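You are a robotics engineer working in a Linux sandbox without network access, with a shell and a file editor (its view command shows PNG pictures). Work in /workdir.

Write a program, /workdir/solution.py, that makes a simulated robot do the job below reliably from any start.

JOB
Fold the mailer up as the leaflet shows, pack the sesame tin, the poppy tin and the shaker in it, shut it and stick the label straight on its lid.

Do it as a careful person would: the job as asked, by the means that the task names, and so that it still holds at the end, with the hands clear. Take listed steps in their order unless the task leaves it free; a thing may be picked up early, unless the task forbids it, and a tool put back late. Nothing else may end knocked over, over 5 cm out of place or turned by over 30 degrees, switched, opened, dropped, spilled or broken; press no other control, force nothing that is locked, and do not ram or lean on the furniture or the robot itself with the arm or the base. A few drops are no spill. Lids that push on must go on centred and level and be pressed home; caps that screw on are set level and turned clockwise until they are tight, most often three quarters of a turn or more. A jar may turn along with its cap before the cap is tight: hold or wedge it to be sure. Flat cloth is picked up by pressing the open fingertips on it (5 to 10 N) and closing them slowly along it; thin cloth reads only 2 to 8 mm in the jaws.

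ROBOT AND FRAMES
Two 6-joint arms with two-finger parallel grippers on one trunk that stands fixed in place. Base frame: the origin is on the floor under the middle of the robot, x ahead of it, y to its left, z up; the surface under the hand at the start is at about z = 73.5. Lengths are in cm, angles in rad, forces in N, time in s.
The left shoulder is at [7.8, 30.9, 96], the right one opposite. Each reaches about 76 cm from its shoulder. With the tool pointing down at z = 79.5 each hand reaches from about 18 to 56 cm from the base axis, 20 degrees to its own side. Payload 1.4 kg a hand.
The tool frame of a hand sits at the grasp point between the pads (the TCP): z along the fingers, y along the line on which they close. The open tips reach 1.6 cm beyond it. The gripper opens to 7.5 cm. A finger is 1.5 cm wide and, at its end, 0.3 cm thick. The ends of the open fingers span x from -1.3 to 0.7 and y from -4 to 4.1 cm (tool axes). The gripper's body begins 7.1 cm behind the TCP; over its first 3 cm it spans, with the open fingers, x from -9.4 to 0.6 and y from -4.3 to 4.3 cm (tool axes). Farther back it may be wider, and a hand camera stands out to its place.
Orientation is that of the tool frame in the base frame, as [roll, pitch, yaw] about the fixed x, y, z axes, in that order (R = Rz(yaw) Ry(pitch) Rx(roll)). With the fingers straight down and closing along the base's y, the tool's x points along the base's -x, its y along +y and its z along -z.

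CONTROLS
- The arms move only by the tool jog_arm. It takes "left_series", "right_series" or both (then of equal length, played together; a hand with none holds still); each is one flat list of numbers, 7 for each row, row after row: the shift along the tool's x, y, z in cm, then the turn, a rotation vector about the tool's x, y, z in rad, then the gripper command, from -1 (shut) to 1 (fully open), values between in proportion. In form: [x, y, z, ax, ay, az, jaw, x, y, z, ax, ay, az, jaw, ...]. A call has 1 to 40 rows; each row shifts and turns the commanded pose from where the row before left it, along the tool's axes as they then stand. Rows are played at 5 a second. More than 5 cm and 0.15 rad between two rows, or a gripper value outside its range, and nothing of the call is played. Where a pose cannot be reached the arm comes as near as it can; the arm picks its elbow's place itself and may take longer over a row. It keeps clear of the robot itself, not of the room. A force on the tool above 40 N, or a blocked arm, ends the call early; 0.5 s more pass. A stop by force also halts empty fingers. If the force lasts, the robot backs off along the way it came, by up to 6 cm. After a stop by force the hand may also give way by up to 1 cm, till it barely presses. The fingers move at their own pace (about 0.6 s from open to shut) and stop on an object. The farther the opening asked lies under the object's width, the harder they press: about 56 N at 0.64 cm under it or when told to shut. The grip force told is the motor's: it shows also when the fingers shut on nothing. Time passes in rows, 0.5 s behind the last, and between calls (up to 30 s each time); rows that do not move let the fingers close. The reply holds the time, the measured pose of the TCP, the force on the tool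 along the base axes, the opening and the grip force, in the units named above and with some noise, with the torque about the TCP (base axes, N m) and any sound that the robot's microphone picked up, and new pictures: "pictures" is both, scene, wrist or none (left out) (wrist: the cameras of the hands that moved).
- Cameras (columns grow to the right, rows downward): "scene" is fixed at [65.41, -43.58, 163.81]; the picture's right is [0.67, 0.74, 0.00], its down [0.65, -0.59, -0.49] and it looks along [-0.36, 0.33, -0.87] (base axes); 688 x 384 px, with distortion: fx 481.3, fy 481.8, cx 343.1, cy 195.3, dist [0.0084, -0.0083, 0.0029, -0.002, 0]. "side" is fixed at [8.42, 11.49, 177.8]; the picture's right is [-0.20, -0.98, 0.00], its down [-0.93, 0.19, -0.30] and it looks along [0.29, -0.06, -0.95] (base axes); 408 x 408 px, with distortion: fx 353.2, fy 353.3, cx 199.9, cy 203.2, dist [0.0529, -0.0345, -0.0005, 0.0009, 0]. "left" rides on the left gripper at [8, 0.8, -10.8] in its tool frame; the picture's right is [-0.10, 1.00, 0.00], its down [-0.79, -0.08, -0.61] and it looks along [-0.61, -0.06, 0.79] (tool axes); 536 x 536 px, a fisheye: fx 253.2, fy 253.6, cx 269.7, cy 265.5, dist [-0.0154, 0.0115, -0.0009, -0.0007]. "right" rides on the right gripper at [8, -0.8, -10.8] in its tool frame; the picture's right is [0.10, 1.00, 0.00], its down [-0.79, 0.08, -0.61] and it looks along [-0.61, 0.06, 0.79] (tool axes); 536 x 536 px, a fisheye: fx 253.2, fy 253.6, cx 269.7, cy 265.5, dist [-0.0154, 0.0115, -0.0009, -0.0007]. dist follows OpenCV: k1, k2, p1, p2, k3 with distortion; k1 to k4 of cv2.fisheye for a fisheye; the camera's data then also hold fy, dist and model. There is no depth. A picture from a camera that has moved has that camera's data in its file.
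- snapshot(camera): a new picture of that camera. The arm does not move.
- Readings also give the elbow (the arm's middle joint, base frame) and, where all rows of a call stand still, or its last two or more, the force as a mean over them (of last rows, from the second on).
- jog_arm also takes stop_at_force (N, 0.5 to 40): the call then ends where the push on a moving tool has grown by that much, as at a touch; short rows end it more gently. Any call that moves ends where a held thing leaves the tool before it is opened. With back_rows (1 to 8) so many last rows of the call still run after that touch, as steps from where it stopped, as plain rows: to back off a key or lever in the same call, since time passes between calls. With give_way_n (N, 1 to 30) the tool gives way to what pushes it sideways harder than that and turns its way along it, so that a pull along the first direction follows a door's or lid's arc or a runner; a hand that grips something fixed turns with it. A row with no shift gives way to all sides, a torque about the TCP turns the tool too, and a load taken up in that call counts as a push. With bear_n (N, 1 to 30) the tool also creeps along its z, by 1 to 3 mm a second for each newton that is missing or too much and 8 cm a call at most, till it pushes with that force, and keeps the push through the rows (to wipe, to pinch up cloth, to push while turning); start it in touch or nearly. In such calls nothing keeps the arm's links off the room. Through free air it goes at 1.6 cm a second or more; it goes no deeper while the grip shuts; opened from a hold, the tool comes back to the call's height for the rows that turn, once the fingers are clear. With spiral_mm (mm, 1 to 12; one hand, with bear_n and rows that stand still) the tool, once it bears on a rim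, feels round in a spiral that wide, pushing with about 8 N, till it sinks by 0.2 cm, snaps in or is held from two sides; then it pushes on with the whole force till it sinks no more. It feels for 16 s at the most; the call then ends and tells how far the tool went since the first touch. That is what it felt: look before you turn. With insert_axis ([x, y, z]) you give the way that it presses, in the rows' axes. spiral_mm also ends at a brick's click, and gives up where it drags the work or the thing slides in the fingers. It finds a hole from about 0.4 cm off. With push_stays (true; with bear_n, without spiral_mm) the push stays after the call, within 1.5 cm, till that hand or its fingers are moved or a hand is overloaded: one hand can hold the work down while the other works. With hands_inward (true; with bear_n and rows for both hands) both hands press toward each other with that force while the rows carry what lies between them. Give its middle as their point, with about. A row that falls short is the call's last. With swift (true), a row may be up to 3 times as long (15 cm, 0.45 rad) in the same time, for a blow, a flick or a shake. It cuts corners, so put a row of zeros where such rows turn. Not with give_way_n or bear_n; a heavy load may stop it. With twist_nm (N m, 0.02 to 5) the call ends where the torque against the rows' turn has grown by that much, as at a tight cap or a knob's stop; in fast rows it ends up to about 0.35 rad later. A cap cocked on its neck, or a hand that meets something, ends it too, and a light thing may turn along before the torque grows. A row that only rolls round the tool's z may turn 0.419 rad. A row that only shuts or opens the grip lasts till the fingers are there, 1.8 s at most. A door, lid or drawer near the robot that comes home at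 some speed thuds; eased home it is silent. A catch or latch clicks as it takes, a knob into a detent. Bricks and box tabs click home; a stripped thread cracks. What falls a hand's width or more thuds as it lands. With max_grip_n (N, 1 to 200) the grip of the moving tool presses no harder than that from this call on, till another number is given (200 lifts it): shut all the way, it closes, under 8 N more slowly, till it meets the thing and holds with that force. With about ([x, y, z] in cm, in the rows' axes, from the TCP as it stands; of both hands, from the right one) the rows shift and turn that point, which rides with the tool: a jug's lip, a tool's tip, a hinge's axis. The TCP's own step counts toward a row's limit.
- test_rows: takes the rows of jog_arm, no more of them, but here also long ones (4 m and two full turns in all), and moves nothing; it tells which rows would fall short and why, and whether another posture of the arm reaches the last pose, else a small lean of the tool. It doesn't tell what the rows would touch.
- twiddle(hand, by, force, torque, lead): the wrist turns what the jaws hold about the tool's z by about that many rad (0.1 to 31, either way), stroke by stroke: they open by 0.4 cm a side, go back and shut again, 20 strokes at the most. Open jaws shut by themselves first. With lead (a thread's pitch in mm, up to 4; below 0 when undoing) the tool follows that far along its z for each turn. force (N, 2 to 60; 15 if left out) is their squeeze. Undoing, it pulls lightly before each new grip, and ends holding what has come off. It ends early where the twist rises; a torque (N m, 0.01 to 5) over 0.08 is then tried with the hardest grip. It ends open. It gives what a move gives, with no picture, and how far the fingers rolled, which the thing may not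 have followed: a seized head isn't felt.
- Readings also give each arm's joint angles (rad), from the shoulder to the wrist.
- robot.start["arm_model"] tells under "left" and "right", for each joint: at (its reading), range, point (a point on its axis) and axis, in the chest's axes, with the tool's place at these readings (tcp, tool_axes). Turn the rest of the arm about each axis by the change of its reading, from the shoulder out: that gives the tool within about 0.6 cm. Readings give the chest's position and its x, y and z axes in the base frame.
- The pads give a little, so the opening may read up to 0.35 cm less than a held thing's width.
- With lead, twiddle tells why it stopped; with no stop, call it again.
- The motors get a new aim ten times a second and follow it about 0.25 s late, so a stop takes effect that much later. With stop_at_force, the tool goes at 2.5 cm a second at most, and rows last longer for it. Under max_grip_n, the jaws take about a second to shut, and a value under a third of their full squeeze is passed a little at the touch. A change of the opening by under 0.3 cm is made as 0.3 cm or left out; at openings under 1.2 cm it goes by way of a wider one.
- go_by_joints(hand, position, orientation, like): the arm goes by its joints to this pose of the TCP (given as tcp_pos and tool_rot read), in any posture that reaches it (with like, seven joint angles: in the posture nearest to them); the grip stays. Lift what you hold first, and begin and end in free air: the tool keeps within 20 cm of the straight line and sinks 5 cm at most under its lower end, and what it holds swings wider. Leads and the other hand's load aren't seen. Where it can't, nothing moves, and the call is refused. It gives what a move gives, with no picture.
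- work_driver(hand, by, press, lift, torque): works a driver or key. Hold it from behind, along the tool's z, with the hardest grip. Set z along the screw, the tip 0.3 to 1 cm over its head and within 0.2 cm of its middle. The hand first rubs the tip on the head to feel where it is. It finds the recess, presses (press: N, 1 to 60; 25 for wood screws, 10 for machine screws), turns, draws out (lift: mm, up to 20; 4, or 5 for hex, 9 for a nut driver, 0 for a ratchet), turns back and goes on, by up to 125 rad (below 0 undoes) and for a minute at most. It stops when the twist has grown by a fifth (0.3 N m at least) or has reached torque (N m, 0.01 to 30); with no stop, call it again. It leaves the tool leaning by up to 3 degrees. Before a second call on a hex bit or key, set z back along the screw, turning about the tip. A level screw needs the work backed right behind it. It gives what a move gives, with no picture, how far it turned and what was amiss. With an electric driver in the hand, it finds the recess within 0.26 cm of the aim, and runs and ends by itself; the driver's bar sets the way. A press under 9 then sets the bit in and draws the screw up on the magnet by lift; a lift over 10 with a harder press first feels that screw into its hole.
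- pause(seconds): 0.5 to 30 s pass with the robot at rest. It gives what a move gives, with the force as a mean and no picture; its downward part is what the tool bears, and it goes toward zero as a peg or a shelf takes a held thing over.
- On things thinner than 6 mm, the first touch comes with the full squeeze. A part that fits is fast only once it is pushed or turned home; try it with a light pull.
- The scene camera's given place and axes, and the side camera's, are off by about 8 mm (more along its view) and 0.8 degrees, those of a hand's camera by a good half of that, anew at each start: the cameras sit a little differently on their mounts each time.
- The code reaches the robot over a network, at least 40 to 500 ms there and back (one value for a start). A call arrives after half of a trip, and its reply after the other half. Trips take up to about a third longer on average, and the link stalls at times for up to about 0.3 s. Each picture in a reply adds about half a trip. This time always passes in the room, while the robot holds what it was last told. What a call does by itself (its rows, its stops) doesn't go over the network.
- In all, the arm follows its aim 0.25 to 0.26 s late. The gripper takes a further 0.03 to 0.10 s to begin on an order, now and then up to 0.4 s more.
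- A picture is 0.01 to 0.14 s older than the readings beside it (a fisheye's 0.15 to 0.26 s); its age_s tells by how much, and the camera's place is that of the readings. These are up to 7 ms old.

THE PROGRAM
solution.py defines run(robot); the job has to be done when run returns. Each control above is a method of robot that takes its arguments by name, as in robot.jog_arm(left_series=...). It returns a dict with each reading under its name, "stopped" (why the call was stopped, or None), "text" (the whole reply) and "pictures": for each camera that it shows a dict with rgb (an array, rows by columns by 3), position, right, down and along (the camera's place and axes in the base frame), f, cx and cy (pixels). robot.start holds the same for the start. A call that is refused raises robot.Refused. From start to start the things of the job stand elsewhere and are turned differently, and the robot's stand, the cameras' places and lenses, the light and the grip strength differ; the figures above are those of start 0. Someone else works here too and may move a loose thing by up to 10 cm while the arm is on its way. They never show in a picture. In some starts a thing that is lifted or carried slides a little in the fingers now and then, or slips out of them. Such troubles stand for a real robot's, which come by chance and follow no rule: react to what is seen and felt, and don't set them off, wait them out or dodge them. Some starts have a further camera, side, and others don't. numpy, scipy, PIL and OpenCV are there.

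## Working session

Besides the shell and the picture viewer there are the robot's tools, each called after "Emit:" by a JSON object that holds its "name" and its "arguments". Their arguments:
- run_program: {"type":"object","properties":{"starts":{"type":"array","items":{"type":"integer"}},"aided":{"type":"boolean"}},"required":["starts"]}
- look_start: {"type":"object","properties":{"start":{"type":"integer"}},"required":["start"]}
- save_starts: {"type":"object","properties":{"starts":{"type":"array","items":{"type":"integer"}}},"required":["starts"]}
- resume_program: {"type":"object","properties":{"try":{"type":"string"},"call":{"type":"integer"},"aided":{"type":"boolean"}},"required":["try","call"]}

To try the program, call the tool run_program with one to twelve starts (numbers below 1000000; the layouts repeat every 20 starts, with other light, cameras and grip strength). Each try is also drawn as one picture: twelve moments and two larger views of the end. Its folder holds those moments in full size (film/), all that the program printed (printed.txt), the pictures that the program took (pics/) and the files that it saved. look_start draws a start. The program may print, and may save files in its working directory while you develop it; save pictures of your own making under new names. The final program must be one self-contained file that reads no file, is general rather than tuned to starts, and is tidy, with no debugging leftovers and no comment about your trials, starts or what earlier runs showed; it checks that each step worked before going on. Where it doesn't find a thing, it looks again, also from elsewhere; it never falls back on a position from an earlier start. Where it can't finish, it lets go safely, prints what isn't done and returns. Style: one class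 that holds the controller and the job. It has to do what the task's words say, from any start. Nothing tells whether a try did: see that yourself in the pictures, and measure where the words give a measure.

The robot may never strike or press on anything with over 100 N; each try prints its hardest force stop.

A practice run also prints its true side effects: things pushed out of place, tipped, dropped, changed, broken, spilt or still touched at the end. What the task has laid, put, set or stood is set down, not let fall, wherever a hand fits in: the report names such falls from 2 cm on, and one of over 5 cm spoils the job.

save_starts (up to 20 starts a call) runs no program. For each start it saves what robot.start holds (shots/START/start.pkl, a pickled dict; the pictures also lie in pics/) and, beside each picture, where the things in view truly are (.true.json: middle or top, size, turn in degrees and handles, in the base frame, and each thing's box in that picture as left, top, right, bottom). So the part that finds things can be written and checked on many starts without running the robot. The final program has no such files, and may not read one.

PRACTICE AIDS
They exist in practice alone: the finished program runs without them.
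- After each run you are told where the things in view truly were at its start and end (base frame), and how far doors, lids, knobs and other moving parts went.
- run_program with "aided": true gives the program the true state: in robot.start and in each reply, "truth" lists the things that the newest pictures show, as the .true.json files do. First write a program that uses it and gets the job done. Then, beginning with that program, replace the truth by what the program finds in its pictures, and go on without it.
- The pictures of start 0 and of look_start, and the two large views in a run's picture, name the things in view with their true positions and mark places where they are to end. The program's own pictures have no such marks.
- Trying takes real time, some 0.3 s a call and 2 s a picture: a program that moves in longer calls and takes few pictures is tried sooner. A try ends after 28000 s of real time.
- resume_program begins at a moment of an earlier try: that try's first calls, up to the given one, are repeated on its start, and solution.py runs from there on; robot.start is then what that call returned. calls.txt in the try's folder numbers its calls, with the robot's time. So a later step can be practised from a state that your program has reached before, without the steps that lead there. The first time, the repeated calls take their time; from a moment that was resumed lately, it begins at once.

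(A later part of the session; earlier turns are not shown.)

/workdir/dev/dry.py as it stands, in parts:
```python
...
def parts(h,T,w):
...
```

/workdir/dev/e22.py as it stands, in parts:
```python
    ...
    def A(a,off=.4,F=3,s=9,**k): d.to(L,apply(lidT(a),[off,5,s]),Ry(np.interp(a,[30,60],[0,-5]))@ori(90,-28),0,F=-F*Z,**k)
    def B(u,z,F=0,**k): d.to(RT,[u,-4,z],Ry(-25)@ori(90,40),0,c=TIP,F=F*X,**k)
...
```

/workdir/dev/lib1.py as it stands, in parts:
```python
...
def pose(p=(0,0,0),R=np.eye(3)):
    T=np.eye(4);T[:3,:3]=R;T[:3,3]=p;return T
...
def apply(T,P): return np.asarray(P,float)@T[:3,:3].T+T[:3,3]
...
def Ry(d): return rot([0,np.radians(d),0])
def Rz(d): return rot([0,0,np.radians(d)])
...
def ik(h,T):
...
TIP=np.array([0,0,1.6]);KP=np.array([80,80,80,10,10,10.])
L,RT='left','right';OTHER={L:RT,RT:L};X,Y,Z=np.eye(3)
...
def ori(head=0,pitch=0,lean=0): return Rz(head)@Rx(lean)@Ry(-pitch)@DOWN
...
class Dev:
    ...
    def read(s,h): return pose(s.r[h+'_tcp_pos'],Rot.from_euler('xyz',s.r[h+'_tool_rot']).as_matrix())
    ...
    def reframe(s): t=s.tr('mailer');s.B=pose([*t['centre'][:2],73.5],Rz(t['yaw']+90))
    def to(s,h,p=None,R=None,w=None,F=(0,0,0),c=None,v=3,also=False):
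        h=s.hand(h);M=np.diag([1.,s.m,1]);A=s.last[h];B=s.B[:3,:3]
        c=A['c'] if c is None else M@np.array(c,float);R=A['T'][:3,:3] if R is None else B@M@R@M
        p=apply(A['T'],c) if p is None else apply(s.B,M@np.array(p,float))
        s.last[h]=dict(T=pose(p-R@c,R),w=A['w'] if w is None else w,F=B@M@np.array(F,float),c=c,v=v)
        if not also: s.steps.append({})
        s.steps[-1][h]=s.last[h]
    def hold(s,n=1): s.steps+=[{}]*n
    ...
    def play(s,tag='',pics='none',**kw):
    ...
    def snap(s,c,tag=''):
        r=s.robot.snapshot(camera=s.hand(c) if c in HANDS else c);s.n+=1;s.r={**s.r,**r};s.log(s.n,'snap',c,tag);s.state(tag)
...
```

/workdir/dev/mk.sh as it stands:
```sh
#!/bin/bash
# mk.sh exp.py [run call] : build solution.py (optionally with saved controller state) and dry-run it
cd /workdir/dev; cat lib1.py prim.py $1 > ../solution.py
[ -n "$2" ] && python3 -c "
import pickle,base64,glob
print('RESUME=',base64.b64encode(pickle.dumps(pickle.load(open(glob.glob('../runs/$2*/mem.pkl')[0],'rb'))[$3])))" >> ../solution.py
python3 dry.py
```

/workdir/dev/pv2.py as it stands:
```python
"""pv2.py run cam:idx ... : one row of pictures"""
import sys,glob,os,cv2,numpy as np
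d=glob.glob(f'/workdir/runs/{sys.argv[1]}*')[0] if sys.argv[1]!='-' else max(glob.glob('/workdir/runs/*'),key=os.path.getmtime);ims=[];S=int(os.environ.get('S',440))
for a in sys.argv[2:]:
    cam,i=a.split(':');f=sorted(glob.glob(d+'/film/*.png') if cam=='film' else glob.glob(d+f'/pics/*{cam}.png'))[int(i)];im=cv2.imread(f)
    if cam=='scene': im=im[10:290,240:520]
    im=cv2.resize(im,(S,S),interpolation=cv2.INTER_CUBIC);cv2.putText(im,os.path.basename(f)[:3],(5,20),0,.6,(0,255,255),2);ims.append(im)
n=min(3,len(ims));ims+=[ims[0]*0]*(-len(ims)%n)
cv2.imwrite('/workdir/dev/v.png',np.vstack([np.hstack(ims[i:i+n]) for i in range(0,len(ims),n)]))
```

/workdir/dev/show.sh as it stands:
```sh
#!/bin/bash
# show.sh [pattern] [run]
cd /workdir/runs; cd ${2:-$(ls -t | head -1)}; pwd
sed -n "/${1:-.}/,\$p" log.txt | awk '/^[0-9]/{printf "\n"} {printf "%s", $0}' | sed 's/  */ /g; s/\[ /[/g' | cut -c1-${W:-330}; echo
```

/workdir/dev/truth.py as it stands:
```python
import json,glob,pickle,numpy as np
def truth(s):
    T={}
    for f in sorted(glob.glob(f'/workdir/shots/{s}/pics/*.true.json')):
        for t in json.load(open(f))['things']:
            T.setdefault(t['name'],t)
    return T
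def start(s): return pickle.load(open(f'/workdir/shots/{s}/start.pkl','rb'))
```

View /workdir/dev/v.png

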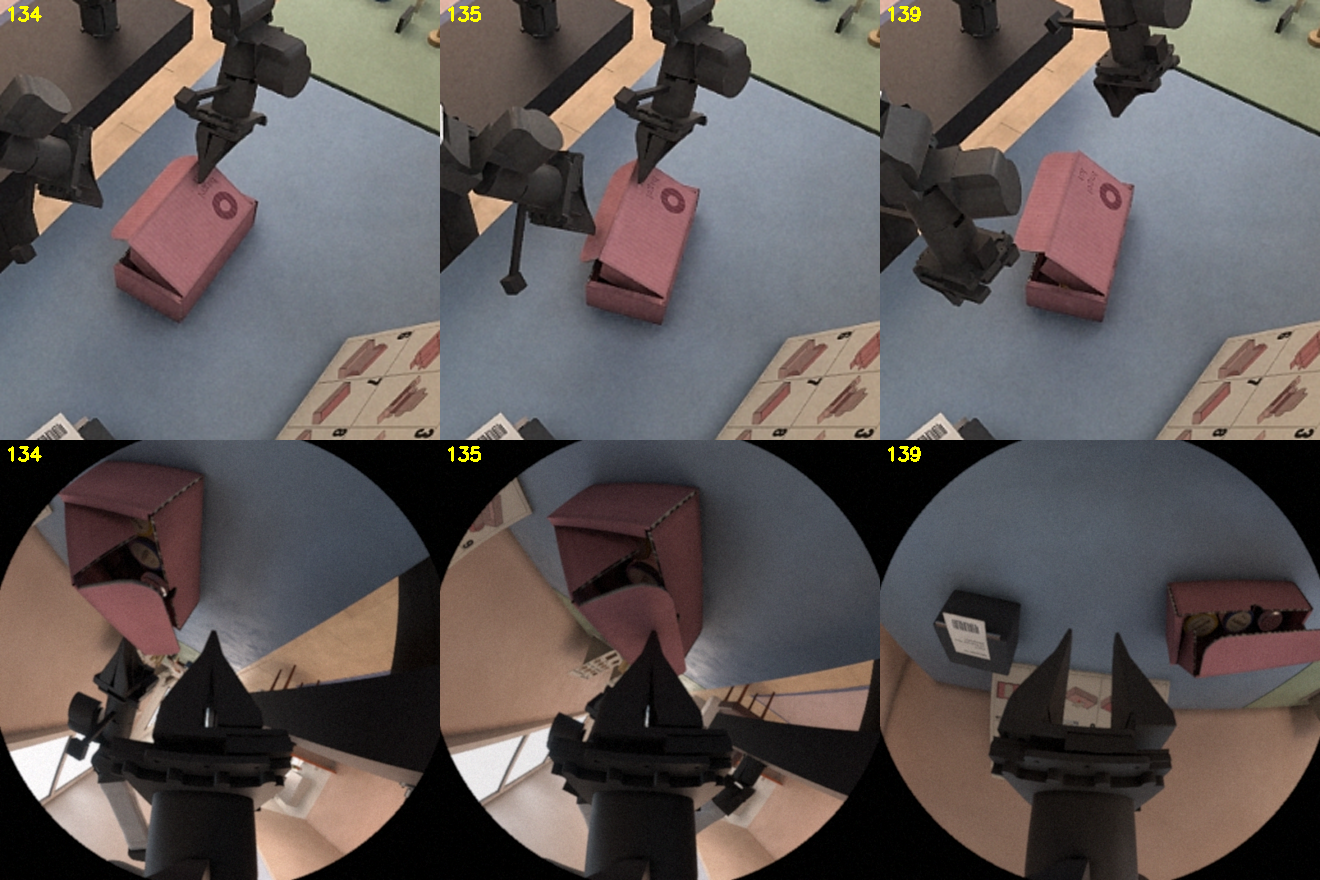

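```bash
cd /workdir/dev
cat > e23.py <<'E'
def lidT(a): return pose([5.65,0,5.94],Ry(-a))
def shut(d,v=0,D=3.5):
    def tips(a,f): return apply(lidT(a)@pose([0,0,11],Ry(-f)),[.14,v,D]),apply(lidT(a),[.14,v,11-D])
    def at(a,f,w=None,**k):
        n,b=tips(a,f);d.to(RT,(n+b)/2,Ry(90-a-f/2)@ori(90,8),np.linalg.norm(n-b) if w is None else w,c=TIP,**k)
    d.to(L,[-2,20,12],ori(-30,20),3)
    R=Ry(-5)@ori(90,8);c=[0,2.8,1.6]
    d.to(RT,[-10,-8,19],R,5.6,c=c);d.to(RT,tips(32,64)[0]+2*Z);d.to(RT,tips(32,64)[0],v=.7)
    for a,f in((40,70),(48,75)): d.to(RT,tips(a,f)[0],F=-1.5*Z,v=.7)
    at(55,80,F=-2*Z,v=.7);d.play('straddle','both')
    at(56,95,F=-2*Z);at(57,110,F=-2*Z);at(57,114,0,F=-2*Z);d.hold(2);d.play('squeeze','both',max_grip_n=10)
    for a in(63,71): at(a,114,0,F=-3*Z,v=.5)
    d.play('enter','both')
    for a,w in((73,5),(76,6.5)): d.to(RT,tips(a,0)[1],Ry(-25)@ori(90,8),w,c=[0,-w/2,1.6],F=-4*Z,v=.5)
    d.play('in','both',max_grip_n=200)
    d.to(RT,tips(90,0)[1],F=-12*Z,v=.4);d.hold(10);d.play('shut','both')
    d.to(RT);d.to(RT,[-3,0,13]);d.to(L,[-3,20,13],ori(0,20),3);d.to(RT,[-3,-20,13],ori(0,20),3,c=TIP,also=True);d.hold(10);d.play('free','both')
def job(d):
    d.bad=2;d.reframe();shut(d)
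E
./mk.sh e23.py 054 92
```

```text
93 straddle t 9  LIMIT right [ 0.9  1.2  0.2  1.6  1.6 -0.7]
95 enter rwrist-mast:0.7
98 free rwrist-mast:1.3
calls 6 time 25
```

Emit:
{"name": "resume_program", "arguments": {"try": "054_start16", "call": 92, "aided": true}}

```text
start 16: the program ran to its end; ended at 405 s after 7 calls; force stops 0; side effects: none; picture: runs/055_start16/film.png
truly, at the start (base frame, cm): mailer middle [28.3, -1.7, 73.6], turned -89.0 degrees; sesame tin middle [66.3, 25.2, 74.7], turned -146.0 degrees; mailer inside top [28.7, -1.7, 73.8], turned -89.0 degrees; poppy tin middle [54.9, 18.0, 74.7], turned -46.0 degrees; shaker middle [45.6, 27.9, 75.2], turned 151.0 degrees; label middle [48.3, -29.9, 81.0], turned -102.0 degrees; mailer left inner wall middle [27.8, 18.5, 73.6], turned to 0.0 degrees (shut 90.0, open 0.0); mailer left wall top middle [27.9, 15.3, 73.6], turned to 0.0 degrees (shut 90.0, open 0.0); mailer left back ear middle [36.4, 11.5, 73.6], turned to 0.0 degrees (shut 90.0, open 0.0); mailer left outer wall middle [28.0, 12.1, 73.6], turned to 0.0 degrees (shut 90.0, open 0.0); mailer left lid wing middle [45.0, 10.5, 73.6], turned to 0.0 degrees (shut 90.0, open 0.0); mailer right outer wall middle [28.6, -15.4, 73.6], turned to 0.0 degrees (shut 90.0, open 0.0); mailer right front ear middle [20.2, -14.9, 73.6], turned to -0.0 degrees (shut 90.0, open 0.0); mailer front wall middle [19.8, -1.9, 73.6], turned to -0.0 degrees (shut 90.0, open 0.0); mailer right wall top middle [28.7, -18.7, 73.6], turned to 0.0 degrees (shut 90.0, open 0.0); mailer left front ear middle [19.6, 11.1, 73.6], turned to -0.0 degrees (shut 90.0, open 0.0)
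truly, at the end (base frame, cm): mailer middle [42.7, 6.9, 73.6], turned -85.0 degrees; sesame tin middle [43.3, 0.9, 75.0], turned 136.0 degrees; mailer inside top [43.1, 6.9, 73.8], turned -85.0 degrees; poppy tin middle [42.6, 7.1, 75.0], turned -116.0 degrees; shaker middle [41.6, 12.9, 75.5], turned 68.0 degrees; label middle [48.3, -29.9, 81.0], turned -102.0 degrees; mailer left lid wing middle [41.8, 16.0, 81.3], turned to 103.2 degrees (shut 90.0, open 0.0); mailer left wall top middle [41.8, 17.3, 79.5], turned to 84.4 degrees (shut 90.0, open 0.0); mailer right lid wing middle [43.4, -2.4, 81.3], turned to 100.0 degrees (shut 90.0, open 0.0); mailer right wall top middle [43.6, -3.6, 79.5], turned to 85.8 degrees (shut 90.0, open 0.0); mailer left outer wall middle [41.8, 17.7, 76.6], turned to 89.5 degrees (shut 90.0, open 0.0); mailer right outer wall middle [43.7, -4.0, 76.6], turned to 89.5 degrees (shut 90.0, open 0.0); mailer left inner wall middle [41.8, 17.0, 76.7], turned to 94.9 degrees (shut 90.0, open 0.0); mailer right inner wall middle [43.6, -3.2, 76.7], turned to 93.4 degrees (shut 90.0, open 0.0); mailer tuck flap middle [37.3, 6.4, 85.6], turned to 53.3 degrees (shut 90.0, open 0.0); mailer lid middle [44.0, 7.0, 82.9], turned to 50.5 degrees (shut 90.0, open 0.0)
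truly, parts that move: mailer left inner wall turns from 90 (shut) to 0 (open) degrees: 0 at the start, 0 to 94.9 on the way, 94.9 at the end; mailer left wall top turns from 90 (shut) to 0 (open) degrees: 0 at the start, 0 to 84.4 on the way, 84.4 at the end; mailer left back ear turns from 90 (shut) to 0 (open) degrees: 0 at the start, 0 to 0 on the way, 0 at the end; mailer left outer wall turns from 90 (shut) to 0 (open) degrees: 0 at the start, 0 to 89.6 on the way, 89.5 at the end; mailer left lid wing turns from 90 (shut) to 0 (open) degrees: 0 at the start, 0 to 172 on the way, 103.2 at the end; mailer right outer wall turns from 90 (shut) to 0 (open) degrees: 0 at the start, 0 to 89.5 on the way, 89.5 at the end; mailer right front ear turns from 90 (shut) to 0 (open) degrees: -0 at the start, -0 to 89.5 on the way, 89.5 at the end; mailer front wall turns from 90 (shut) to 0 (open) degrees: -0 at the start, -0 to 91.3 on the way, 91.3 at the end
```

```bash
cd /workdir/dev; ./show.sh; python3 pv2.py - right:-6 right:-5 right:-4 right:-3 right:-2 scene:-1 2>/dev/null || python3 pv2.py - scene:-2 scene:-1 right:-1
```

```text
/workdir/runs/055_start16

93 straddle t 388 LIMIT right [0.9 1.1 0.4 1.5 1.5 -0.8] l [-2.3 19.9 11.8] e [-0.3 -0.1 -0.2] F [0 0 1] w 3.1 r [-3.6 -0.1 10.3] e [-0.4 -0.1 0.2] F [7 9 2] w 5.6 L=58 LLW=103 TF=72
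94 squeeze t 390 r [-3.5 -0.3 8.6] e [-1. -0.3 -0.7] F [-6 -8 1] w 2.8 L=73 M=[41.8,6.9,73.6]4/0 TF=81
95 enter t 392 stopped in row 3 (right hand): the held thing left the tool; the commanded pose is now the r [-4. -0.4 7.3] e [-1. -0.4 0.1] F [4 7 -1] w 0.8 L=84 M=[42.4,7.0,73.6]4/0 TF=67
96 enter t 393 l [-2.3 20. 11.8] e [-0.3 -0. -0.2] F [0 1 0] w 3.1 r [-3.7 -0.3 7.1] e [-0.7 -0.3 -0.2] F [-2 0 5] w 0.1 FW=91 L=86 M=[42.5,7.0,73.6]4/0 TF=56
97 in t 395 r [-1.9 -0.3 7.1] e [-0.3 -0.3 -0.8] F [2 0 4] w 6.5 M=[42.8,7.0,73.6]5/0
98 shut t 398 r [-1.9 -0.3 6.7] e [-0.1 -0.3 0.7] F [-1 -1 16] w 6.6 L=87 TF=43
99 free t 405 l [-3.3 19.9 12.8] e [-0.3 -0.1 -0.2] F [2 0 1] w 3.1 r [-3.3 -20. 12.6] e [-0.3 -0. -0.4] F [2 1 -1] w 2.9 L=50 M=[42.7,6.9,73.6]5/0 TF=53
```

View /workdir/dev/v.png

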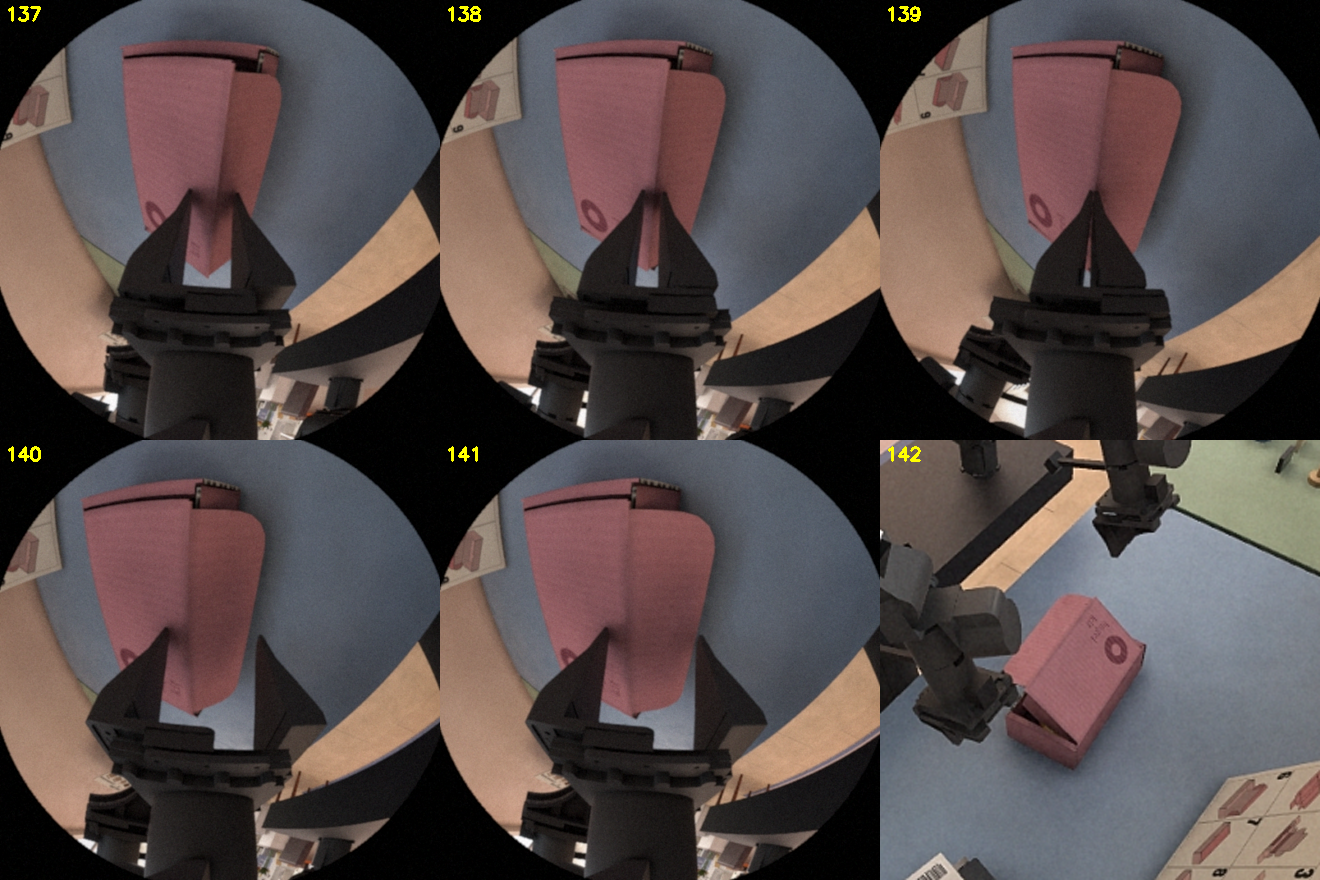

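```bash
cd /workdir/dev; cat > e23.py <<'E'
def lidT(a): return pose([5.65,0,5.94],Ry(-a))
def shut(d,v=0,D=4):
    near=lambda a,f:apply(lidT(a)@pose([0,0,11],Ry(-f)),[.14,v,D]);far=lambda a:apply(lidT(a),[.14,v,7.2])
    def at(a,f,lean,w,N,up=0,**k): d.to(RT,near(a,f)+up*Z,Ry(-lean)@ori(90,15),w,c=[0,w/2,1.6],F=N*(Ry(-a-f)@[-1,0,.2]),**k)
    d.to(L,[10,8,12],ori(-90,35),0)
    at(32,64,15,6.5,0,4);at(32,64,12,6.5,0,1);at(40,68,10,6.5,1,v=.7);at(50,72,10,6.5,1.5,v=.7)
    d.to(L,[9,0,8]);d.to(L,[8.5,0,3.5]);d.to(L,[6.9,0,3.5],v=.6);d.play('straddle','both')
    for f,lean,N in((85,15,3),(100,22,4.5),(116,28,6.5)): at(52,f,lean,6,N,v=.4);d.to(L,F=-(N-1.5)*X,also=True)
    d.play('push','both')
    at(60,116,30,5.4,6.5,v=.4);at(68,116,32,4.6,6.5,v=.4);d.play('enter','both')
    for a,w,lean in((70,5.5,12),(76,6.5,10)): d.to(RT,far(a),Ry(-lean)@ori(90,15),w,c=[0,-w/2,1.6],F=-3*Z,v=.5);d.to(L,also=True)
    d.play('in','both')
    d.to(RT,far(90),F=-12*Z,v=.4);d.hold(10);d.play('shut','both')
    d.to(L,[9,1,5]);d.to(L,[8,10,12]);d.to(RT);d.to(RT,[-3,0,13]);d.to(L,[-3,20,13],ori(0,20),3);d.to(RT,[-3,-20,13],ori(0,20),3,c=TIP,also=True);d.hold(10);d.play('free','both')
def job(d):
    d.bad=2;d.reframe();shut(d)
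E
./mk.sh e23.py 054 92
```

```text
94 straddle body-finger:0.5 wrist-wrist:1.0
95 push finger-finger:0.8 body-finger:0.2 wrist-wrist:1.2
96 enter finger-finger:0.2 body-finger:0.2 body-body:1.2
97 in finger-finger:1.3 body-finger:0.3
calls 7 time 30
```

```bash
cd /workdir/dev; sed -i 's/ori(90,15)/ori(90,28)/g; s/ori(-90,35)/ori(-90,45)/; s/at(32,64,15,/at(32,64,20,/; s/at(32,64,12,/at(32,64,20,/; s/at(40,68,10,/at(40,68,20,/; s/at(50,72,10,/at(50,72,20,/; s/(85,15,3),(100,22,4.5)/(85,22,3),(100,25,4.5)/; s/\[6.9,0,3.5\]/[7,0,3.2]/; s/(70,5.5,12),(76,6.5,10)/(70,5.5,16),(76,6.5,14)/' e23.py; ./mk.sh e23.py 054 92
```

```text
95 push finger-finger:0.3 body-finger:0.3
96 enter finger-finger:0.2 body-finger:0.3
97 in body-finger:0.5
calls 7 time 30
```

Emit:
{"name": "resume_program", "arguments": {"try": "054_start16", "call": 92, "aided": true}}

```text
start 16: the program ran to its end; ended at 409 s after 7 calls; force stops 0; side effects: none; picture: runs/056_start16/film.png
truly, at the start (base frame, cm): mailer middle [28.3, -1.7, 73.6], turned -89.0 degrees; sesame tin middle [66.3, 25.2, 74.7], turned -146.0 degrees; mailer inside top [28.7, -1.7, 73.8], turned -89.0 degrees; poppy tin middle [54.9, 18.0, 74.7], turned -46.0 degrees; shaker middle [45.6, 27.9, 75.2], turned 151.0 degrees; label middle [48.3, -29.9, 81.0], turned -102.0 degrees; mailer left inner wall middle [27.8, 18.5, 73.6], turned to 0.0 degrees (shut 90.0, open 0.0); mailer left wall top middle [27.9, 15.3, 73.6], turned to 0.0 degrees (shut 90.0, open 0.0); mailer left back ear middle [36.4, 11.5, 73.6], turned to 0.0 degrees (shut 90.0, open 0.0); mailer left outer wall middle [28.0, 12.1, 73.6], turned to 0.0 degrees (shut 90.0, open 0.0); mailer left lid wing middle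 [45.0, 10.5, 73.6], turned to 0.0 degrees (shut 90.0, open 0.0); mailer right outer wall middle [28.6, -15.4, 73.6], turned to 0.0 degrees (shut 90.0, open 0.0); mailer right front ear middle [20.2, -14.9, 73.6], turned to -0.0 degrees (shut 90.0, open 0.0); mailer front wall middle [19.8, -1.9, 73.6], turned to -0.0 degrees (shut 90.0, open 0.0); mailer right wall top middle [28.7, -18.7, 73.6], turned to 0.0 degrees (shut 90.0, open 0.0); mailer left front ear middle [19.6, 11.1, 73.6], turned to -0.0 degrees (shut 90.0, open 0.0)
truly, at the end (base frame, cm): label middle [48.3, -29.9, 81.0], turned -102.0 degrees; mailer right wall top middle [41.2, -4.2, 79.5], turned to 85.8 degrees (shut 90.0, open 0.0); mailer left wall top middle [38.9, 16.8, 79.5], turned to 84.4 degrees (shut 90.0, open 0.0); mailer right front ear middle [38.0, -4.5, 76.5], turned to 89.5 degrees (shut 90.0, open 0.0); mailer left outer wall middle [38.9, 17.1, 76.6], turned to 89.5 degrees (shut 90.0, open 0.0); mailer right outer wall middle [41.2, -4.5, 76.6], turned to 89.5 degrees (shut 90.0, open 0.0); mailer left inner wall middle [39.0, 16.4, 76.7], turned to 94.9 degrees (shut 90.0, open 0.0); mailer right inner wall middle [41.1, -3.8, 76.6], turned to 93.4 degrees (shut 90.0, open 0.0); mailer right lid wing middle [41.1, -3.0, 77.1], turned to 99.5 degrees (shut 90.0, open 0.0); mailer left lid wing middle [39.1, 15.5, 77.1], turned to 103.2 degrees (shut 90.0, open 0.0); mailer lid middle [40.1, 6.3, 79.2], turned to 91.2 degrees (shut 90.0, open 0.0); mailer front wall middle [34.4, 5.7, 76.5], turned to 89.2 degrees (shut 90.0, open 0.0); mailer tuck flap middle [34.7, 5.7, 76.4], turned to 88.3 degrees (shut 90.0, open 0.0); mailer back wall middle [45.6, 6.9, 76.6], turned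 to 91.2 degrees (shut 90.0, open 0.0); label feeder middle [52.0, -30.7, 77.2], turned -102.0 degrees; leaflet middle [77.0, -12.9, 86.8], turned -92.0 degrees
truly, parts that move: mailer left inner wall turns from 90 (shut) to 0 (open) degrees: 0 at the start, 0 to 94.9 on the way, 94.9 at the end; mailer left wall top turns from 90 (shut) to 0 (open) degrees: 0 at the start, 0 to 84.4 on the way, 84.4 at the end; mailer left back ear turns from 90 (shut) to 0 (open) degrees: 0 at the start, 0 to 89.5 on the way, 89.5 at the end; mailer left outer wall turns from 90 (shut) to 0 (open) degrees: 0 at the start, 0 to 89.5 on the way, 89.5 at the end; mailer left lid wing turns from 90 (shut) to 0 (open) degrees: 0 at the start, 0 to 103.5 on the way, 103.2 at the end; mailer right outer wall turns from 90 (shut) to 0 (open) degrees: 0 at the start, 0 to 89.5 on the way, 89.5 at the end; mailer right front ear turns from 90 (shut) to 0 (open) degrees: -0 at the start, -0 to 89.5 on the way, 89.5 at the end; mailer front wall turns from 90 (shut) to 0 (open) degrees: -0 at the start, -0 to 90.4 on the way, 89.2 at the end
```

```bash
cd /workdir/dev; ./show.sh; python3 pv2.py - right:-6 right:-5 right:-4 right:-3 right:-2 scene:-1 2>/dev/null || python3 pv2.py - scene:-2 scene:-1 right:-1
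```

```text
/workdir/runs/056_start16

93 straddle t 388 l [9.8 7.7 11.9] e [-0.2 -0.3 -0.1] F [-3 0 1] w 0.0 r [-6.4 -0.1 11.3] e [-0.4 -0.1 -0.3] F [1 0 2] w 6.5 L=49 LLW=103 TF=76
94 straddle t 390 l [7. -0.2 3.3] e [0. -0.2 0.1] F [6 0 -2] w 0.0 r [-6.5 -0.1 10.6] e [-0.3 -0.1 -0.4] F [0 0 3] w 6.5 L=52
95 push t 393 l [6.7 -0.3 3.5] e [-0.3 -0.3 0.3] F [7 1 0] w 0.0 r [-4.3 -0.8 8.2] e [-0.3 -0.8 -0.6] F [-8 -5 4] w 6.0 L=51 M=[40.9,6.8,73.6]4/0 TF=116
96 enter t 396 r [-4.1 -0.9 6.5] e [0.3 -0.9 0.4] F [-9 -5 6] w 4.7 L=66 M=[41.2,6.7,73.6]6/0
97 in t 398 l [7. -0.1 3.4] e [-0. -0.1 0.2] F [1 0 -1] w 0.0 r [0.3 -0.3 8.9] e [1.6 -0.3 1.1] F [1 -3 5] w 6.5 FW=89 M=[41.1,6.7,73.6]6/0 TF=103
98 shut t 401 r [-1.4 -0.8 6.2] e [0.1 -0.8 0.2] F [0 0 15] w 6.5 L=91 M=[40.0,6.2,73.6]6/0 TF=88
99 free t 409 l [-3.5 19.9 12.7] e [-0.5 -0.1 -0.3] F [0 0 0] w 3.1 r [-2.9 -20.1 13.3] e [0.1 -0.1 0.3] F [-2 -1 -1] w 2.9 
```

View /workdir/dev/v.png

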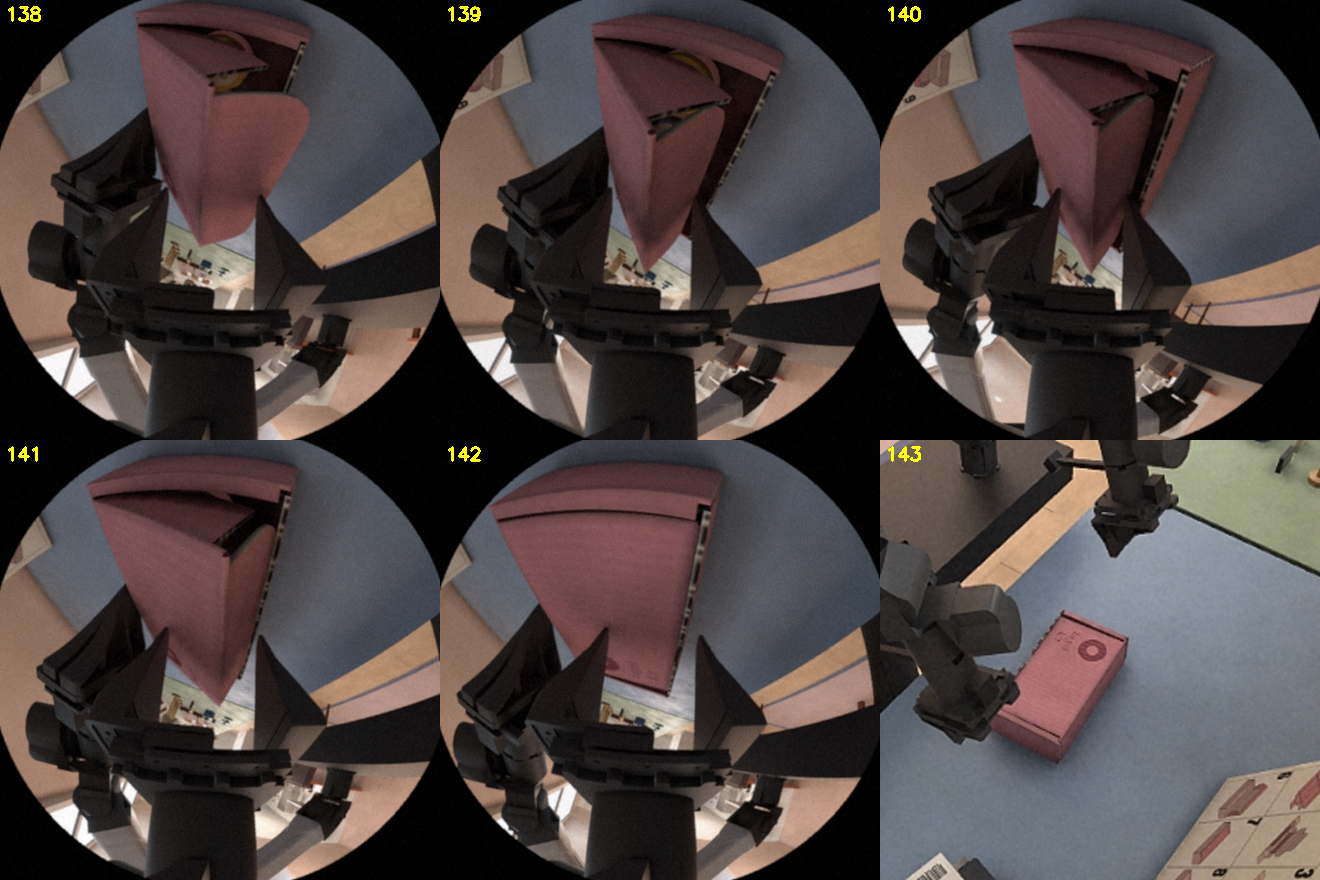

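```bash
cd /workdir/dev
cat > e24.py <<'E'
def job(d):
    d.bad=2;d.B=pose([48.3,-29.9,81],Rz(-12));R=Ry(-55)@ori(90,0)
    d.to(RT,[-8,0,4],R,3,c=TIP);d.play('look','both');d.to(RT,[-5.5,0,0]);d.to(RT,[-3.1,0,0],v=.6);d.play('at','both');d.to(RT,w=0);d.hold(2);d.play('pinch','both')
    d.to(RT,[-2.9,0,2],v=.5);d.play('peel','both');d.to(RT,[-1.5,0,5],v=.5);d.play('peel','both');d.to(RT,[-1.5,0,11],v=.7);d.play('peel','both');d.snap('side')
E
./mk.sh e24.py 056 99
```

```text
calls 7 time 13
```

Emit:
{"name": "resume_program", "arguments": {"try": "056_start16", "call": 99, "aided": true}}

```text
start 16: the program ran to its end; ended at 422 s after 7 calls; force stops 0; side effects: gift label is still touched; picture: runs/057_start16/film.png
truly, at the start (base frame, cm): mailer middle [28.3, -1.7, 73.6], turned -89.0 degrees; sesame tin middle [66.3, 25.2, 74.7], turned -146.0 degrees; mailer inside top [28.7, -1.7, 73.8], turned -89.0 degrees; poppy tin middle [54.9, 18.0, 74.7], turned -46.0 degrees; shaker middle [45.6, 27.9, 75.2], turned 151.0 degrees; label middle [48.3, -29.9, 81.0], turned -102.0 degrees; mailer left inner wall middle [27.8, 18.5, 73.6], turned to 0.0 degrees (shut 90.0, open 0.0); mailer left wall top middle [27.9, 15.3, 73.6], turned to 0.0 degrees (shut 90.0, open 0.0); mailer left back ear middle [36.4, 11.5, 73.6], turned to 0.0 degrees (shut 90.0, open 0.0); mailer left outer wall middle [28.0, 12.1, 73.6], turned to 0.0 degrees (shut 90.0, open 0.0); mailer left lid wing middle [45.0, 10.5, 73.6], turned to 0.0 degrees (shut 90.0, open 0.0); mailer right outer wall middle [28.6, -15.4, 73.6], turned to 0.0 degrees (shut 90.0, open 0.0); mailer right front ear middle [20.2, -14.9, 73.6], turned to -0.0 degrees (shut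 90.0, open 0.0); mailer front wall middle [19.8, -1.9, 73.6], turned to -0.0 degrees (shut 90.0, open 0.0); mailer right wall top middle [28.7, -18.7, 73.6], turned to 0.0 degrees (shut 90.0, open 0.0); mailer left front ear middle [19.6, 11.1, 73.6], turned to -0.0 degrees (shut 90.0, open 0.0)
truly, at the end (base frame, cm): label middle [49.2, -29.9, 89.8], turned -101.0 degrees; mailer left wall top middle [38.9, 16.8, 79.5], turned to 84.4 degrees (shut 90.0, open 0.0); mailer left outer wall middle [38.9, 17.1, 76.6], turned to 89.5 degrees (shut 90.0, open 0.0); mailer left inner wall middle [39.0, 16.4, 76.7], turned to 94.9 degrees (shut 90.0, open 0.0); mailer left lid wing middle [39.1, 15.5, 77.1], turned to 103.2 degrees (shut 90.0, open 0.0); label feeder middle [52.0, -30.7, 77.2], turned -103.0 degrees; mailer lid middle [40.1, 6.3, 79.2], turned to 91.2 degrees (shut 90.0, open 0.0); mailer front wall middle [34.4, 5.7, 76.5], turned to 89.2 degrees (shut 90.0, open 0.0); mailer tuck flap middle [34.7, 5.7, 76.4], turned to 88.3 degrees (shut 90.0, open 0.0); mailer back wall middle [45.6, 6.9, 76.6], turned to 91.2 degrees (shut 90.0, open 0.0); mailer right wall top middle [41.2, -4.2, 79.5], turned to 85.8 degrees (shut 90.0, open 0.0); mailer right outer wall middle [41.2, -4.5, 76.6], turned to 89.5 degrees (shut 90.0, open 0.0); mailer right inner wall middle [41.1, -3.8, 76.6], turned to 93.4 degrees (shut 90.0, open 0.0); mailer right lid wing middle [41.1, -3.0, 77.1], turned to 99.5 degrees (shut 90.0, open 0.0); leaflet middle [77.0, -12.9, 86.8], turned -92.0 degrees
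truly, parts that move: mailer left inner wall turns from 90 (shut) to 0 (open) degrees: 0 at the start, 0 to 94.9 on the way, 94.9 at the end; mailer left wall top turns from 90 (shut) to 0 (open) degrees: 0 at the start, 0 to 84.4 on the way, 84.4 at the end; mailer left back ear turns from 90 (shut) to 0 (open) degrees: 0 at the start, 0 to 0 on the way, 0 at the end; mailer left outer wall turns from 90 (shut) to 0 (open) degrees: 0 at the start, 0 to 89.6 on the way, 89.5 at the end; mailer left lid wing turns from 90 (shut) to 0 (open) degrees: 0 at the start, 0 to 103.5 on the way, 103.2 at the end; mailer right outer wall turns from 90 (shut) to 0 (open) degrees: 0 at the start, 0 to 89.5 on the way, 89.5 at the end; mailer right front ear turns from 90 (shut) to 0 (open) degrees: -0 at the start, -0 to 89.5 on the way, 89.5 at the end; mailer front wall turns from 90 (shut) to 0 (open) degrees: -0 at the start, -0 to 90.4 on the way, 89.2 at the end
```

```bash
cd /workdir/dev; ./show.sh; python3 - <<'E'
import pickle,glob,cv2,numpy as np
K=pickle.load(open(sorted(glob.glob('../runs/*/keep.pkl'))[-1],'rb'));A=[];B=[]
for n,tag,r,c in K:
    print(n,[{k:t[k] for k in('centre','yaw','tilt','foot_top_z')} for t in r['truth'] if t['name']=='label'],r.get('heard'))
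    P=r['pictures']
    if 'right' in P and 'scene' in P: A.append(cv2.resize(P['right']['rgb'][140:400,138:398],(260,260)));B.append(cv2.resize(P['scene']['rgb'][150:370,160:380],(260,260)))
cv2.imwrite('v.png',np.vstack([np.hstack(A),np.hstack(B)])[...,::-1])
E
```

```text
/workdir/runs/057_start16

100 look t 412 r [-8.3 -0.2 3.7] e [-0.3 -0.2 -0.3] F [1 2 1] w 2.9 
101 at t 414 r [-3.1 -0.2 -0.1] e [-0. -0.2 -0.1] F [-2 0 2] w 2.9 
102 pinch t 416 r [-2.9 -0.2 1. ] e [0.2 -0.2 1. ] F [-4 3 6] w 0.0 
103 peel t 418 r [-2.9 -0.2 2.3] e [0. -0.2 0.3] F [0 1 -3] w 0.0 
104 peel t 420 r [-1.6 -0.2 4.9] e [-0.1 -0.2 -0.1] F [-2 0 -2] w 0.0 
105 peel t 422 r [-1.6 -0.2 11. ] e [-0.1 -0.2 0. ] F [3 3 -4] w 0.0 
106 snap side 

100 [{'centre': [48.3, -29.9, 81.0], 'yaw': -102.0, 'tilt': 0, 'foot_top_z': [80.9, 81.1]}] None
101 [{'centre': [48.3, -29.9, 81.0], 'yaw': -102.0, 'tilt': 0, 'foot_top_z': [80.9, 81.1]}] None
102 [{'centre': [48.6, -29.9, 81.9], 'yaw': -102.0, 'tilt': 0, 'foot_top_z': [81.0, 82.7]}] None
103 [{'centre': [48.6, -29.8, 82.5], 'yaw': -101.0, 'tilt': 16, 'foot_top_z': [81.0, 83.9]}] None
104 [{'centre': [49.2, -29.9, 83.8], 'yaw': -101.0, 'tilt': 39, 'foot_top_z': [81.0, 86.6]}] None
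105 [{'centre': [49.2, -29.9, 89.8], 'yaw': -101.0, 'tilt': 41, 'foot_top_z': [86.9, 92.8]}] None
106 [{'centre': [49.2, -29.9, 89.8], 'yaw': -101.0, 'tilt': 42, 'foot_top_z': [86.9, 92.8]}] None
```

View /workdir/dev/v.png

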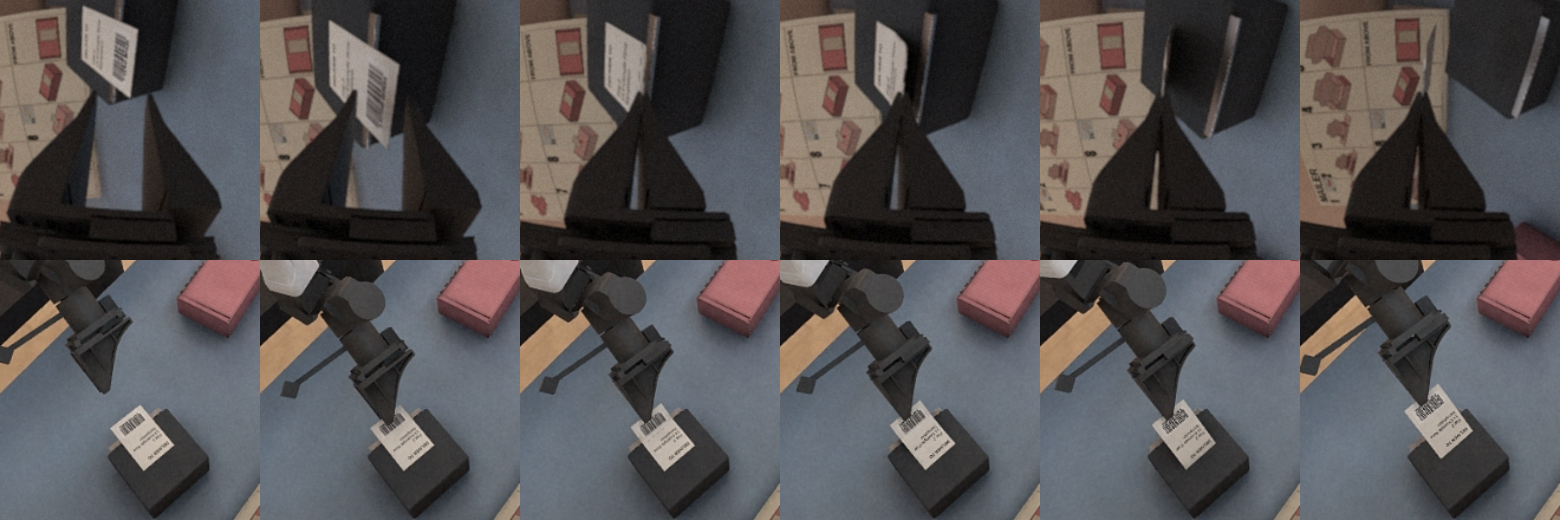

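```bash
cd /workdir/dev; cat > f3.py <<'E'
from lib1 import *
from dry import parts
from truth import truth
def ev(B,R,ps):
    m=9;c=99;rr=99
    for p in ps:
        T=B@pose(np.array(p)-R@TIP,R);q,mm=ik(RT,T);m=min(m,mm)
        for k,P in parts(RT,T,2).items():
            c=min(c,np.linalg.norm(np.maximum(0,np.c_[P[:,0]-16.2,P[:,2]-86.5,79-P[:,2]]),axis=1).min(),np.linalg.norm(np.maximum(0,np.c_[P[:,0]-13.1,abs(P[:,1])-8]),axis=1).min())
            Q=P[P[:,2]<101];c=min([c,*(np.hypot(Q[:,0]-6,Q[:,1]+30)-6)])
    return m,c
Ls=[truth(i)['label'] for i in range(20)]
print([(i,*np.round(l['centre'][:2]).astype(int).tolist(),int(l['yaw']+90)) for i,l in enumerate(Ls)])
for lean in(35,45,55):
  for t in(0,15,30):
    R=Ry(-lean)@ori(90,t);r=np.array([ev(pose(l['centre'],Rz(l['yaw']+90)),R,[(-6,0,1),(-3,0,0),(-1.5,0,10)]) for l in Ls])
    print(lean,t,[(i,round(float(a),2),round(float(b),1)) for i,(a,b) in enumerate(r) if a<.1 or b<1.5],'box',[np.round(ev(pose([cx,cy,73.5]),R,[(-6,-2.3,7),(-1,-2.3,12)]),1).tolist() for cx,cy in((40,6),(43,6),(43,14))])
E
python3 f3.py
```

```text
[(0, 36, -40, 27), (1, 41, -25, 26), (2, 40, -41, 28), (3, 49, -39, 19), (4, 35, -32, 27), (5, 45, -32, -15), (6, 32, -35, 29), (7, 48, -37, 7), (8, 43, -35, -30), (9, 34, -40, -1), (10, 35, -41, -15), (11, 38, -21, -38), (12, 51, -33, -31), (13, 31, -31, -16), (14, 37, -29, -33), (15, 59, -26, 7), (16, 48, -30, -12), (17, 56, -16, 26), (18, 41, -34, -37), (19, 52, -18, 10)]
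35 0 [(0, -0.72, 2.4), (2, -0.64, 5.5), (3, -0.11, 15.0), (4, -0.29, 1.3), (6, -0.68, 0.0), (9, 0.04, 0.5), (13, 0.12, 1.0)] box [[0.9, 0.4], [0.9, 1.2], [0.2, 0.1]]
35 15 [(0, -0.99, 3.3), (1, -0.09, 7.5), (2, -0.91, 6.7), (3, -0.34, 15.4), (4, -0.65, 2.4), (6, -0.99, 1.4), (7, 0.04, 14.0), (9, -0.2, 2.6), (13, -0.02, -2.4)] box [[1.0, 0.8], [1.1, 2.7], [0.8, 0.6]]
35 30 [(0, -1.06, 4.5), (1, -0.43, 8.6), (2, -1.05, 7.8), (3, -0.63, 16.2), (4, -0.97, 3.7), (6, -1.08, 2.5), (7, -0.23, 14.1), (9, -0.61, 2.6), (10, -0.06, 3.1), (13, -0.07, -5.4), (14, 0.07, 1.4), (17, 0.05, 19.1)] box [[0.8, 2.8], [0.8, 4.3], [1.2, 1.8]]
45 0 [(0, -0.84, 0.7), (1, 0.06, 1.8), (2, -0.72, 4.0), (3, -0.1, 13.1), (4, -0.38, -0.2), (6, -0.87, 0.0), (9, -0.12, -5.0), (10, -0.07, -1.9), (13, 0.01, -0.1)] box [[0.8, 0.0], [0.8, 0.5], [0.4, 0.0]]
45 15 [(0, -1.0, 1.6), (1, -0.12, 5.5), (2, -1.06, 4.7), (3, -0.37, 13.7), (4, -0.83, 0.7), (6, -0.98, 0.0), (7, 0.04, 11.4), (9, -0.3, 0.7), (10, -0.05, -1.8), (13, -0.17, -5.8)] box [[0.9, 0.1], [1.0, 1.3], [1.0, 0.0]]
45 30 [(0, -0.93, 2.6), (1, -0.54, 6.7), (2, -0.99, 6.0), (3, -0.74, 14.3), (4, -1.01, 1.6), (6, -0.95, 0.9), (7, -0.27, 12.0), (8, 0.09, 3.0), (9, -0.8, 0.7), (10, -0.13, 1.9), (13, -0.21, -5.6), (14, -0.04, -0.7), (17, 0.06, 18.9), (18, 0.06, 2.3)] box [[0.7, 0.9], [0.7, 2.9], [1.1, 0.6]]
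55 0 [(0, -0.97, 0.0), (1, -0.09, -1.1), (2, -0.79, 3.3), (3, -0.05, 9.5), (4, -0.48, -1.6), (6, -1.07, 0.0), (9, -0.3, -6.0), (10, -0.24, -4.8), (13, -0.1, -1.4)] box [[0.6, 0.0], [0.7, 0.0], [0.6, 0.0]]
55 15 [(0, -1.07, 0.0), (1, -0.13, 3.1), (2, -1.05, 3.3), (3, -0.37, 12.5), (4, -1.05, 0.0), (5, 0.09, 3.2), (6, -1.07, 0.0), (7, 0.07, 7.4), (8, 0.1, 3.2), (9, -0.41, -0.5), (10, -0.22, -4.8), (13, -0.95, -5.9), (14, 0.13, 1.0)] box [[0.8, 0.0], [0.9, 0.2], [0.8, 0.0]]
55 30 [(0, -0.7, 0.7), (1, -0.65, 5.1), (2, -0.79, 4.3), (3, -0.85, 13.0), (4, -1.03, 0.0), (5, 0.06, 2.5), (6, -0.7, 0.0), (7, -0.29, 10.6), (8, -0.03, 0.6), (9, -1.03, 0.0), (10, -0.18, 0.5), (11, 0.22, 1.3), (13, -1.2, -6.0), (14, -0.12, -1.9), (17, 0.09, 18.5), (18, -0.03, 0.5)] box [[0.6, 0.0], [0.7, 1.4], [0.9, 0.0]]
```

```bash
cd /workdir/dev; python3 - <<'E'
s=open('f3.py').read()
exec(s[:s.index('print(')])
for i,l in enumerate(Ls):
    o=[]
    for hd in(90,-90):
        for lean in(55,45,35,25,15):
            ts=[t for t in(-35,-20,-10,0,15,30,45) if (lambda r:r[0]>.08 and r[1]>1)(ev(pose(l['centre'],Rz(l['yaw']+90)),Ry(-lean)@ori(hd,t),[(-4,0,1),(-2.5,0,1.5),(0,0,8)]))]
            if ts: o.append((hd,lean,ts))
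            if len(ts)>1:break
    print(i,o)
for hd,t in((90,-35),(90,-20),(90,0),(-90,0),(-90,30),(-90,45)):
  for lean in(30,45):
    print(hd,t,lean,[(c,[y for y in range(-15,91,15) if (lambda r:r[0]>.1 and r[1]>1)(ev(pose([*c,73.5],Rz(y)),Ry(-lean)@ori(hd,t),[(-6,-2.3,7),(-1,-2.3,12)]))]) for c in((40,8),(44,4))])
E
```

```text
0 [(-90, 55, [-35, -20, -10, 0])]
1 [(90, 55, [-35]), (90, 45, [-35, -20, -10, 0]), (-90, 55, [-35, -20, -10, 0])]
2 [(-90, 55, [-20, -10, 0, 15, 30])]
3 [(90, 55, [-35, -20, -10]), (-90, 55, [-35, -20, -10, 0, 15, 30, 45])]
4 [(90, 25, [-35, -20]), (-90, 55, [-35, -20, -10])]
5 [(90, 55, [-35, -20, -10, 0, 15, 30, 45]), (-90, 55, [-35, -20, -10, 0, 15])]
6 [(-90, 55, [-35, -20])]
7 [(90, 55, [-35, -20, -10, 0, 15]), (-90, 55, [-35, -20, -10, 0, 15, 30, 45])]
8 [(90, 55, [-35, -20, -10, 0, 15]), (-90, 55, [-35, 0])]
9 [(90, 35, [-35, 0]), (-90, 55, [-35, -20, -10])]
10 [(90, 55, [-35]), (90, 45, [-35, -20]), (-90, 55, [-20]), (-90, 45, [-35, -20, -10])]
11 [(90, 55, [-20, -10, 0, 15, 30])]
12 [(90, 55, [-35, -20, -10, 0, 15, 30, 45]), (-90, 55, [-35, -20, -10, 0])]
13 [(90, 55, [-35]), (90, 45, [-35, -20, -10]), (-90, 35, [-35]), (-90, 25, [-35, -20, -10, 0])]
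14 [(90, 55, [-35, -20, -10, 0, 15]), (-90, 25, [-35]), (-90, 15, [-35])]
15 [(90, 55, [-35, -20, -10, 0, 15, 30, 45]), (-90, 55, [-35, -20, -10, 0, 15, 30, 45])]
16 [(90, 55, [-35, -20, -10, 0, 15, 30, 45]), (-90, 55, [-35, -20, -10, 0, 15])]
17 [(90, 55, [-35, -20, -10, 0, 15, 30]), (-90, 55, [-35, -20, -10, 0, 15, 30, 45])]
18 [(90, 55, [-35, -20, -10, 0, 15]), (-90, 35, [-35, -20])]
19 [(90, 55, [-35, -20, -10, 0, 15, 30, 45]), (-90, 55, [-35, -20, -10, 0, 15, 30])]
90 -35 30 [((40, 8), [60, 75]), ((44, 4), [30, 45, 60])]
90 -35 45 [((40, 8), [60, 75]), ((44, 4), [15, 30, 45, 60, 75])]
90 -20 30 [((40, 8), [45, 60, 75]), ((44, 4), [0, 15, 30, 45, 60])]
90 -20 45 [((40, 8), [60, 75]), ((44, 4), [0, 15, 30, 45, 60])]
90 0 30 [((40, 8), [15, 30, 45, 60]), ((44, 4), [-15, 0, 15, 30, 45, 60])]
90 0 45 [((40, 8), [30, 45, 60]), ((44, 4), [0, 15, 30, 45, 60])]
-90 0 30 [((40, 8), [30, 45, 60, 75, 90]), ((44, 4), [30, 45, 60, 75, 90])]
-90 0 45 [((40, 8), [30, 45, 60, 75, 90]), ((44, 4), [30, 45, 60, 75, 90])]
-90 30 30 [((40, 8), [45, 60, 75, 90]), ((44, 4), [45, 60, 75, 90])]
-90 30 45 [((40, 8), [45, 60, 75, 90]), ((44, 4), [45, 60, 75, 90])]
-90 45 30 [((40, 8), [45, 60, 75, 90]), ((44, 4), [45, 60, 75, 90])]
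-90 45 45 [((40, 8), [45, 60, 75, 90]), ((44, 4), [45, 60, 75, 90])]
```

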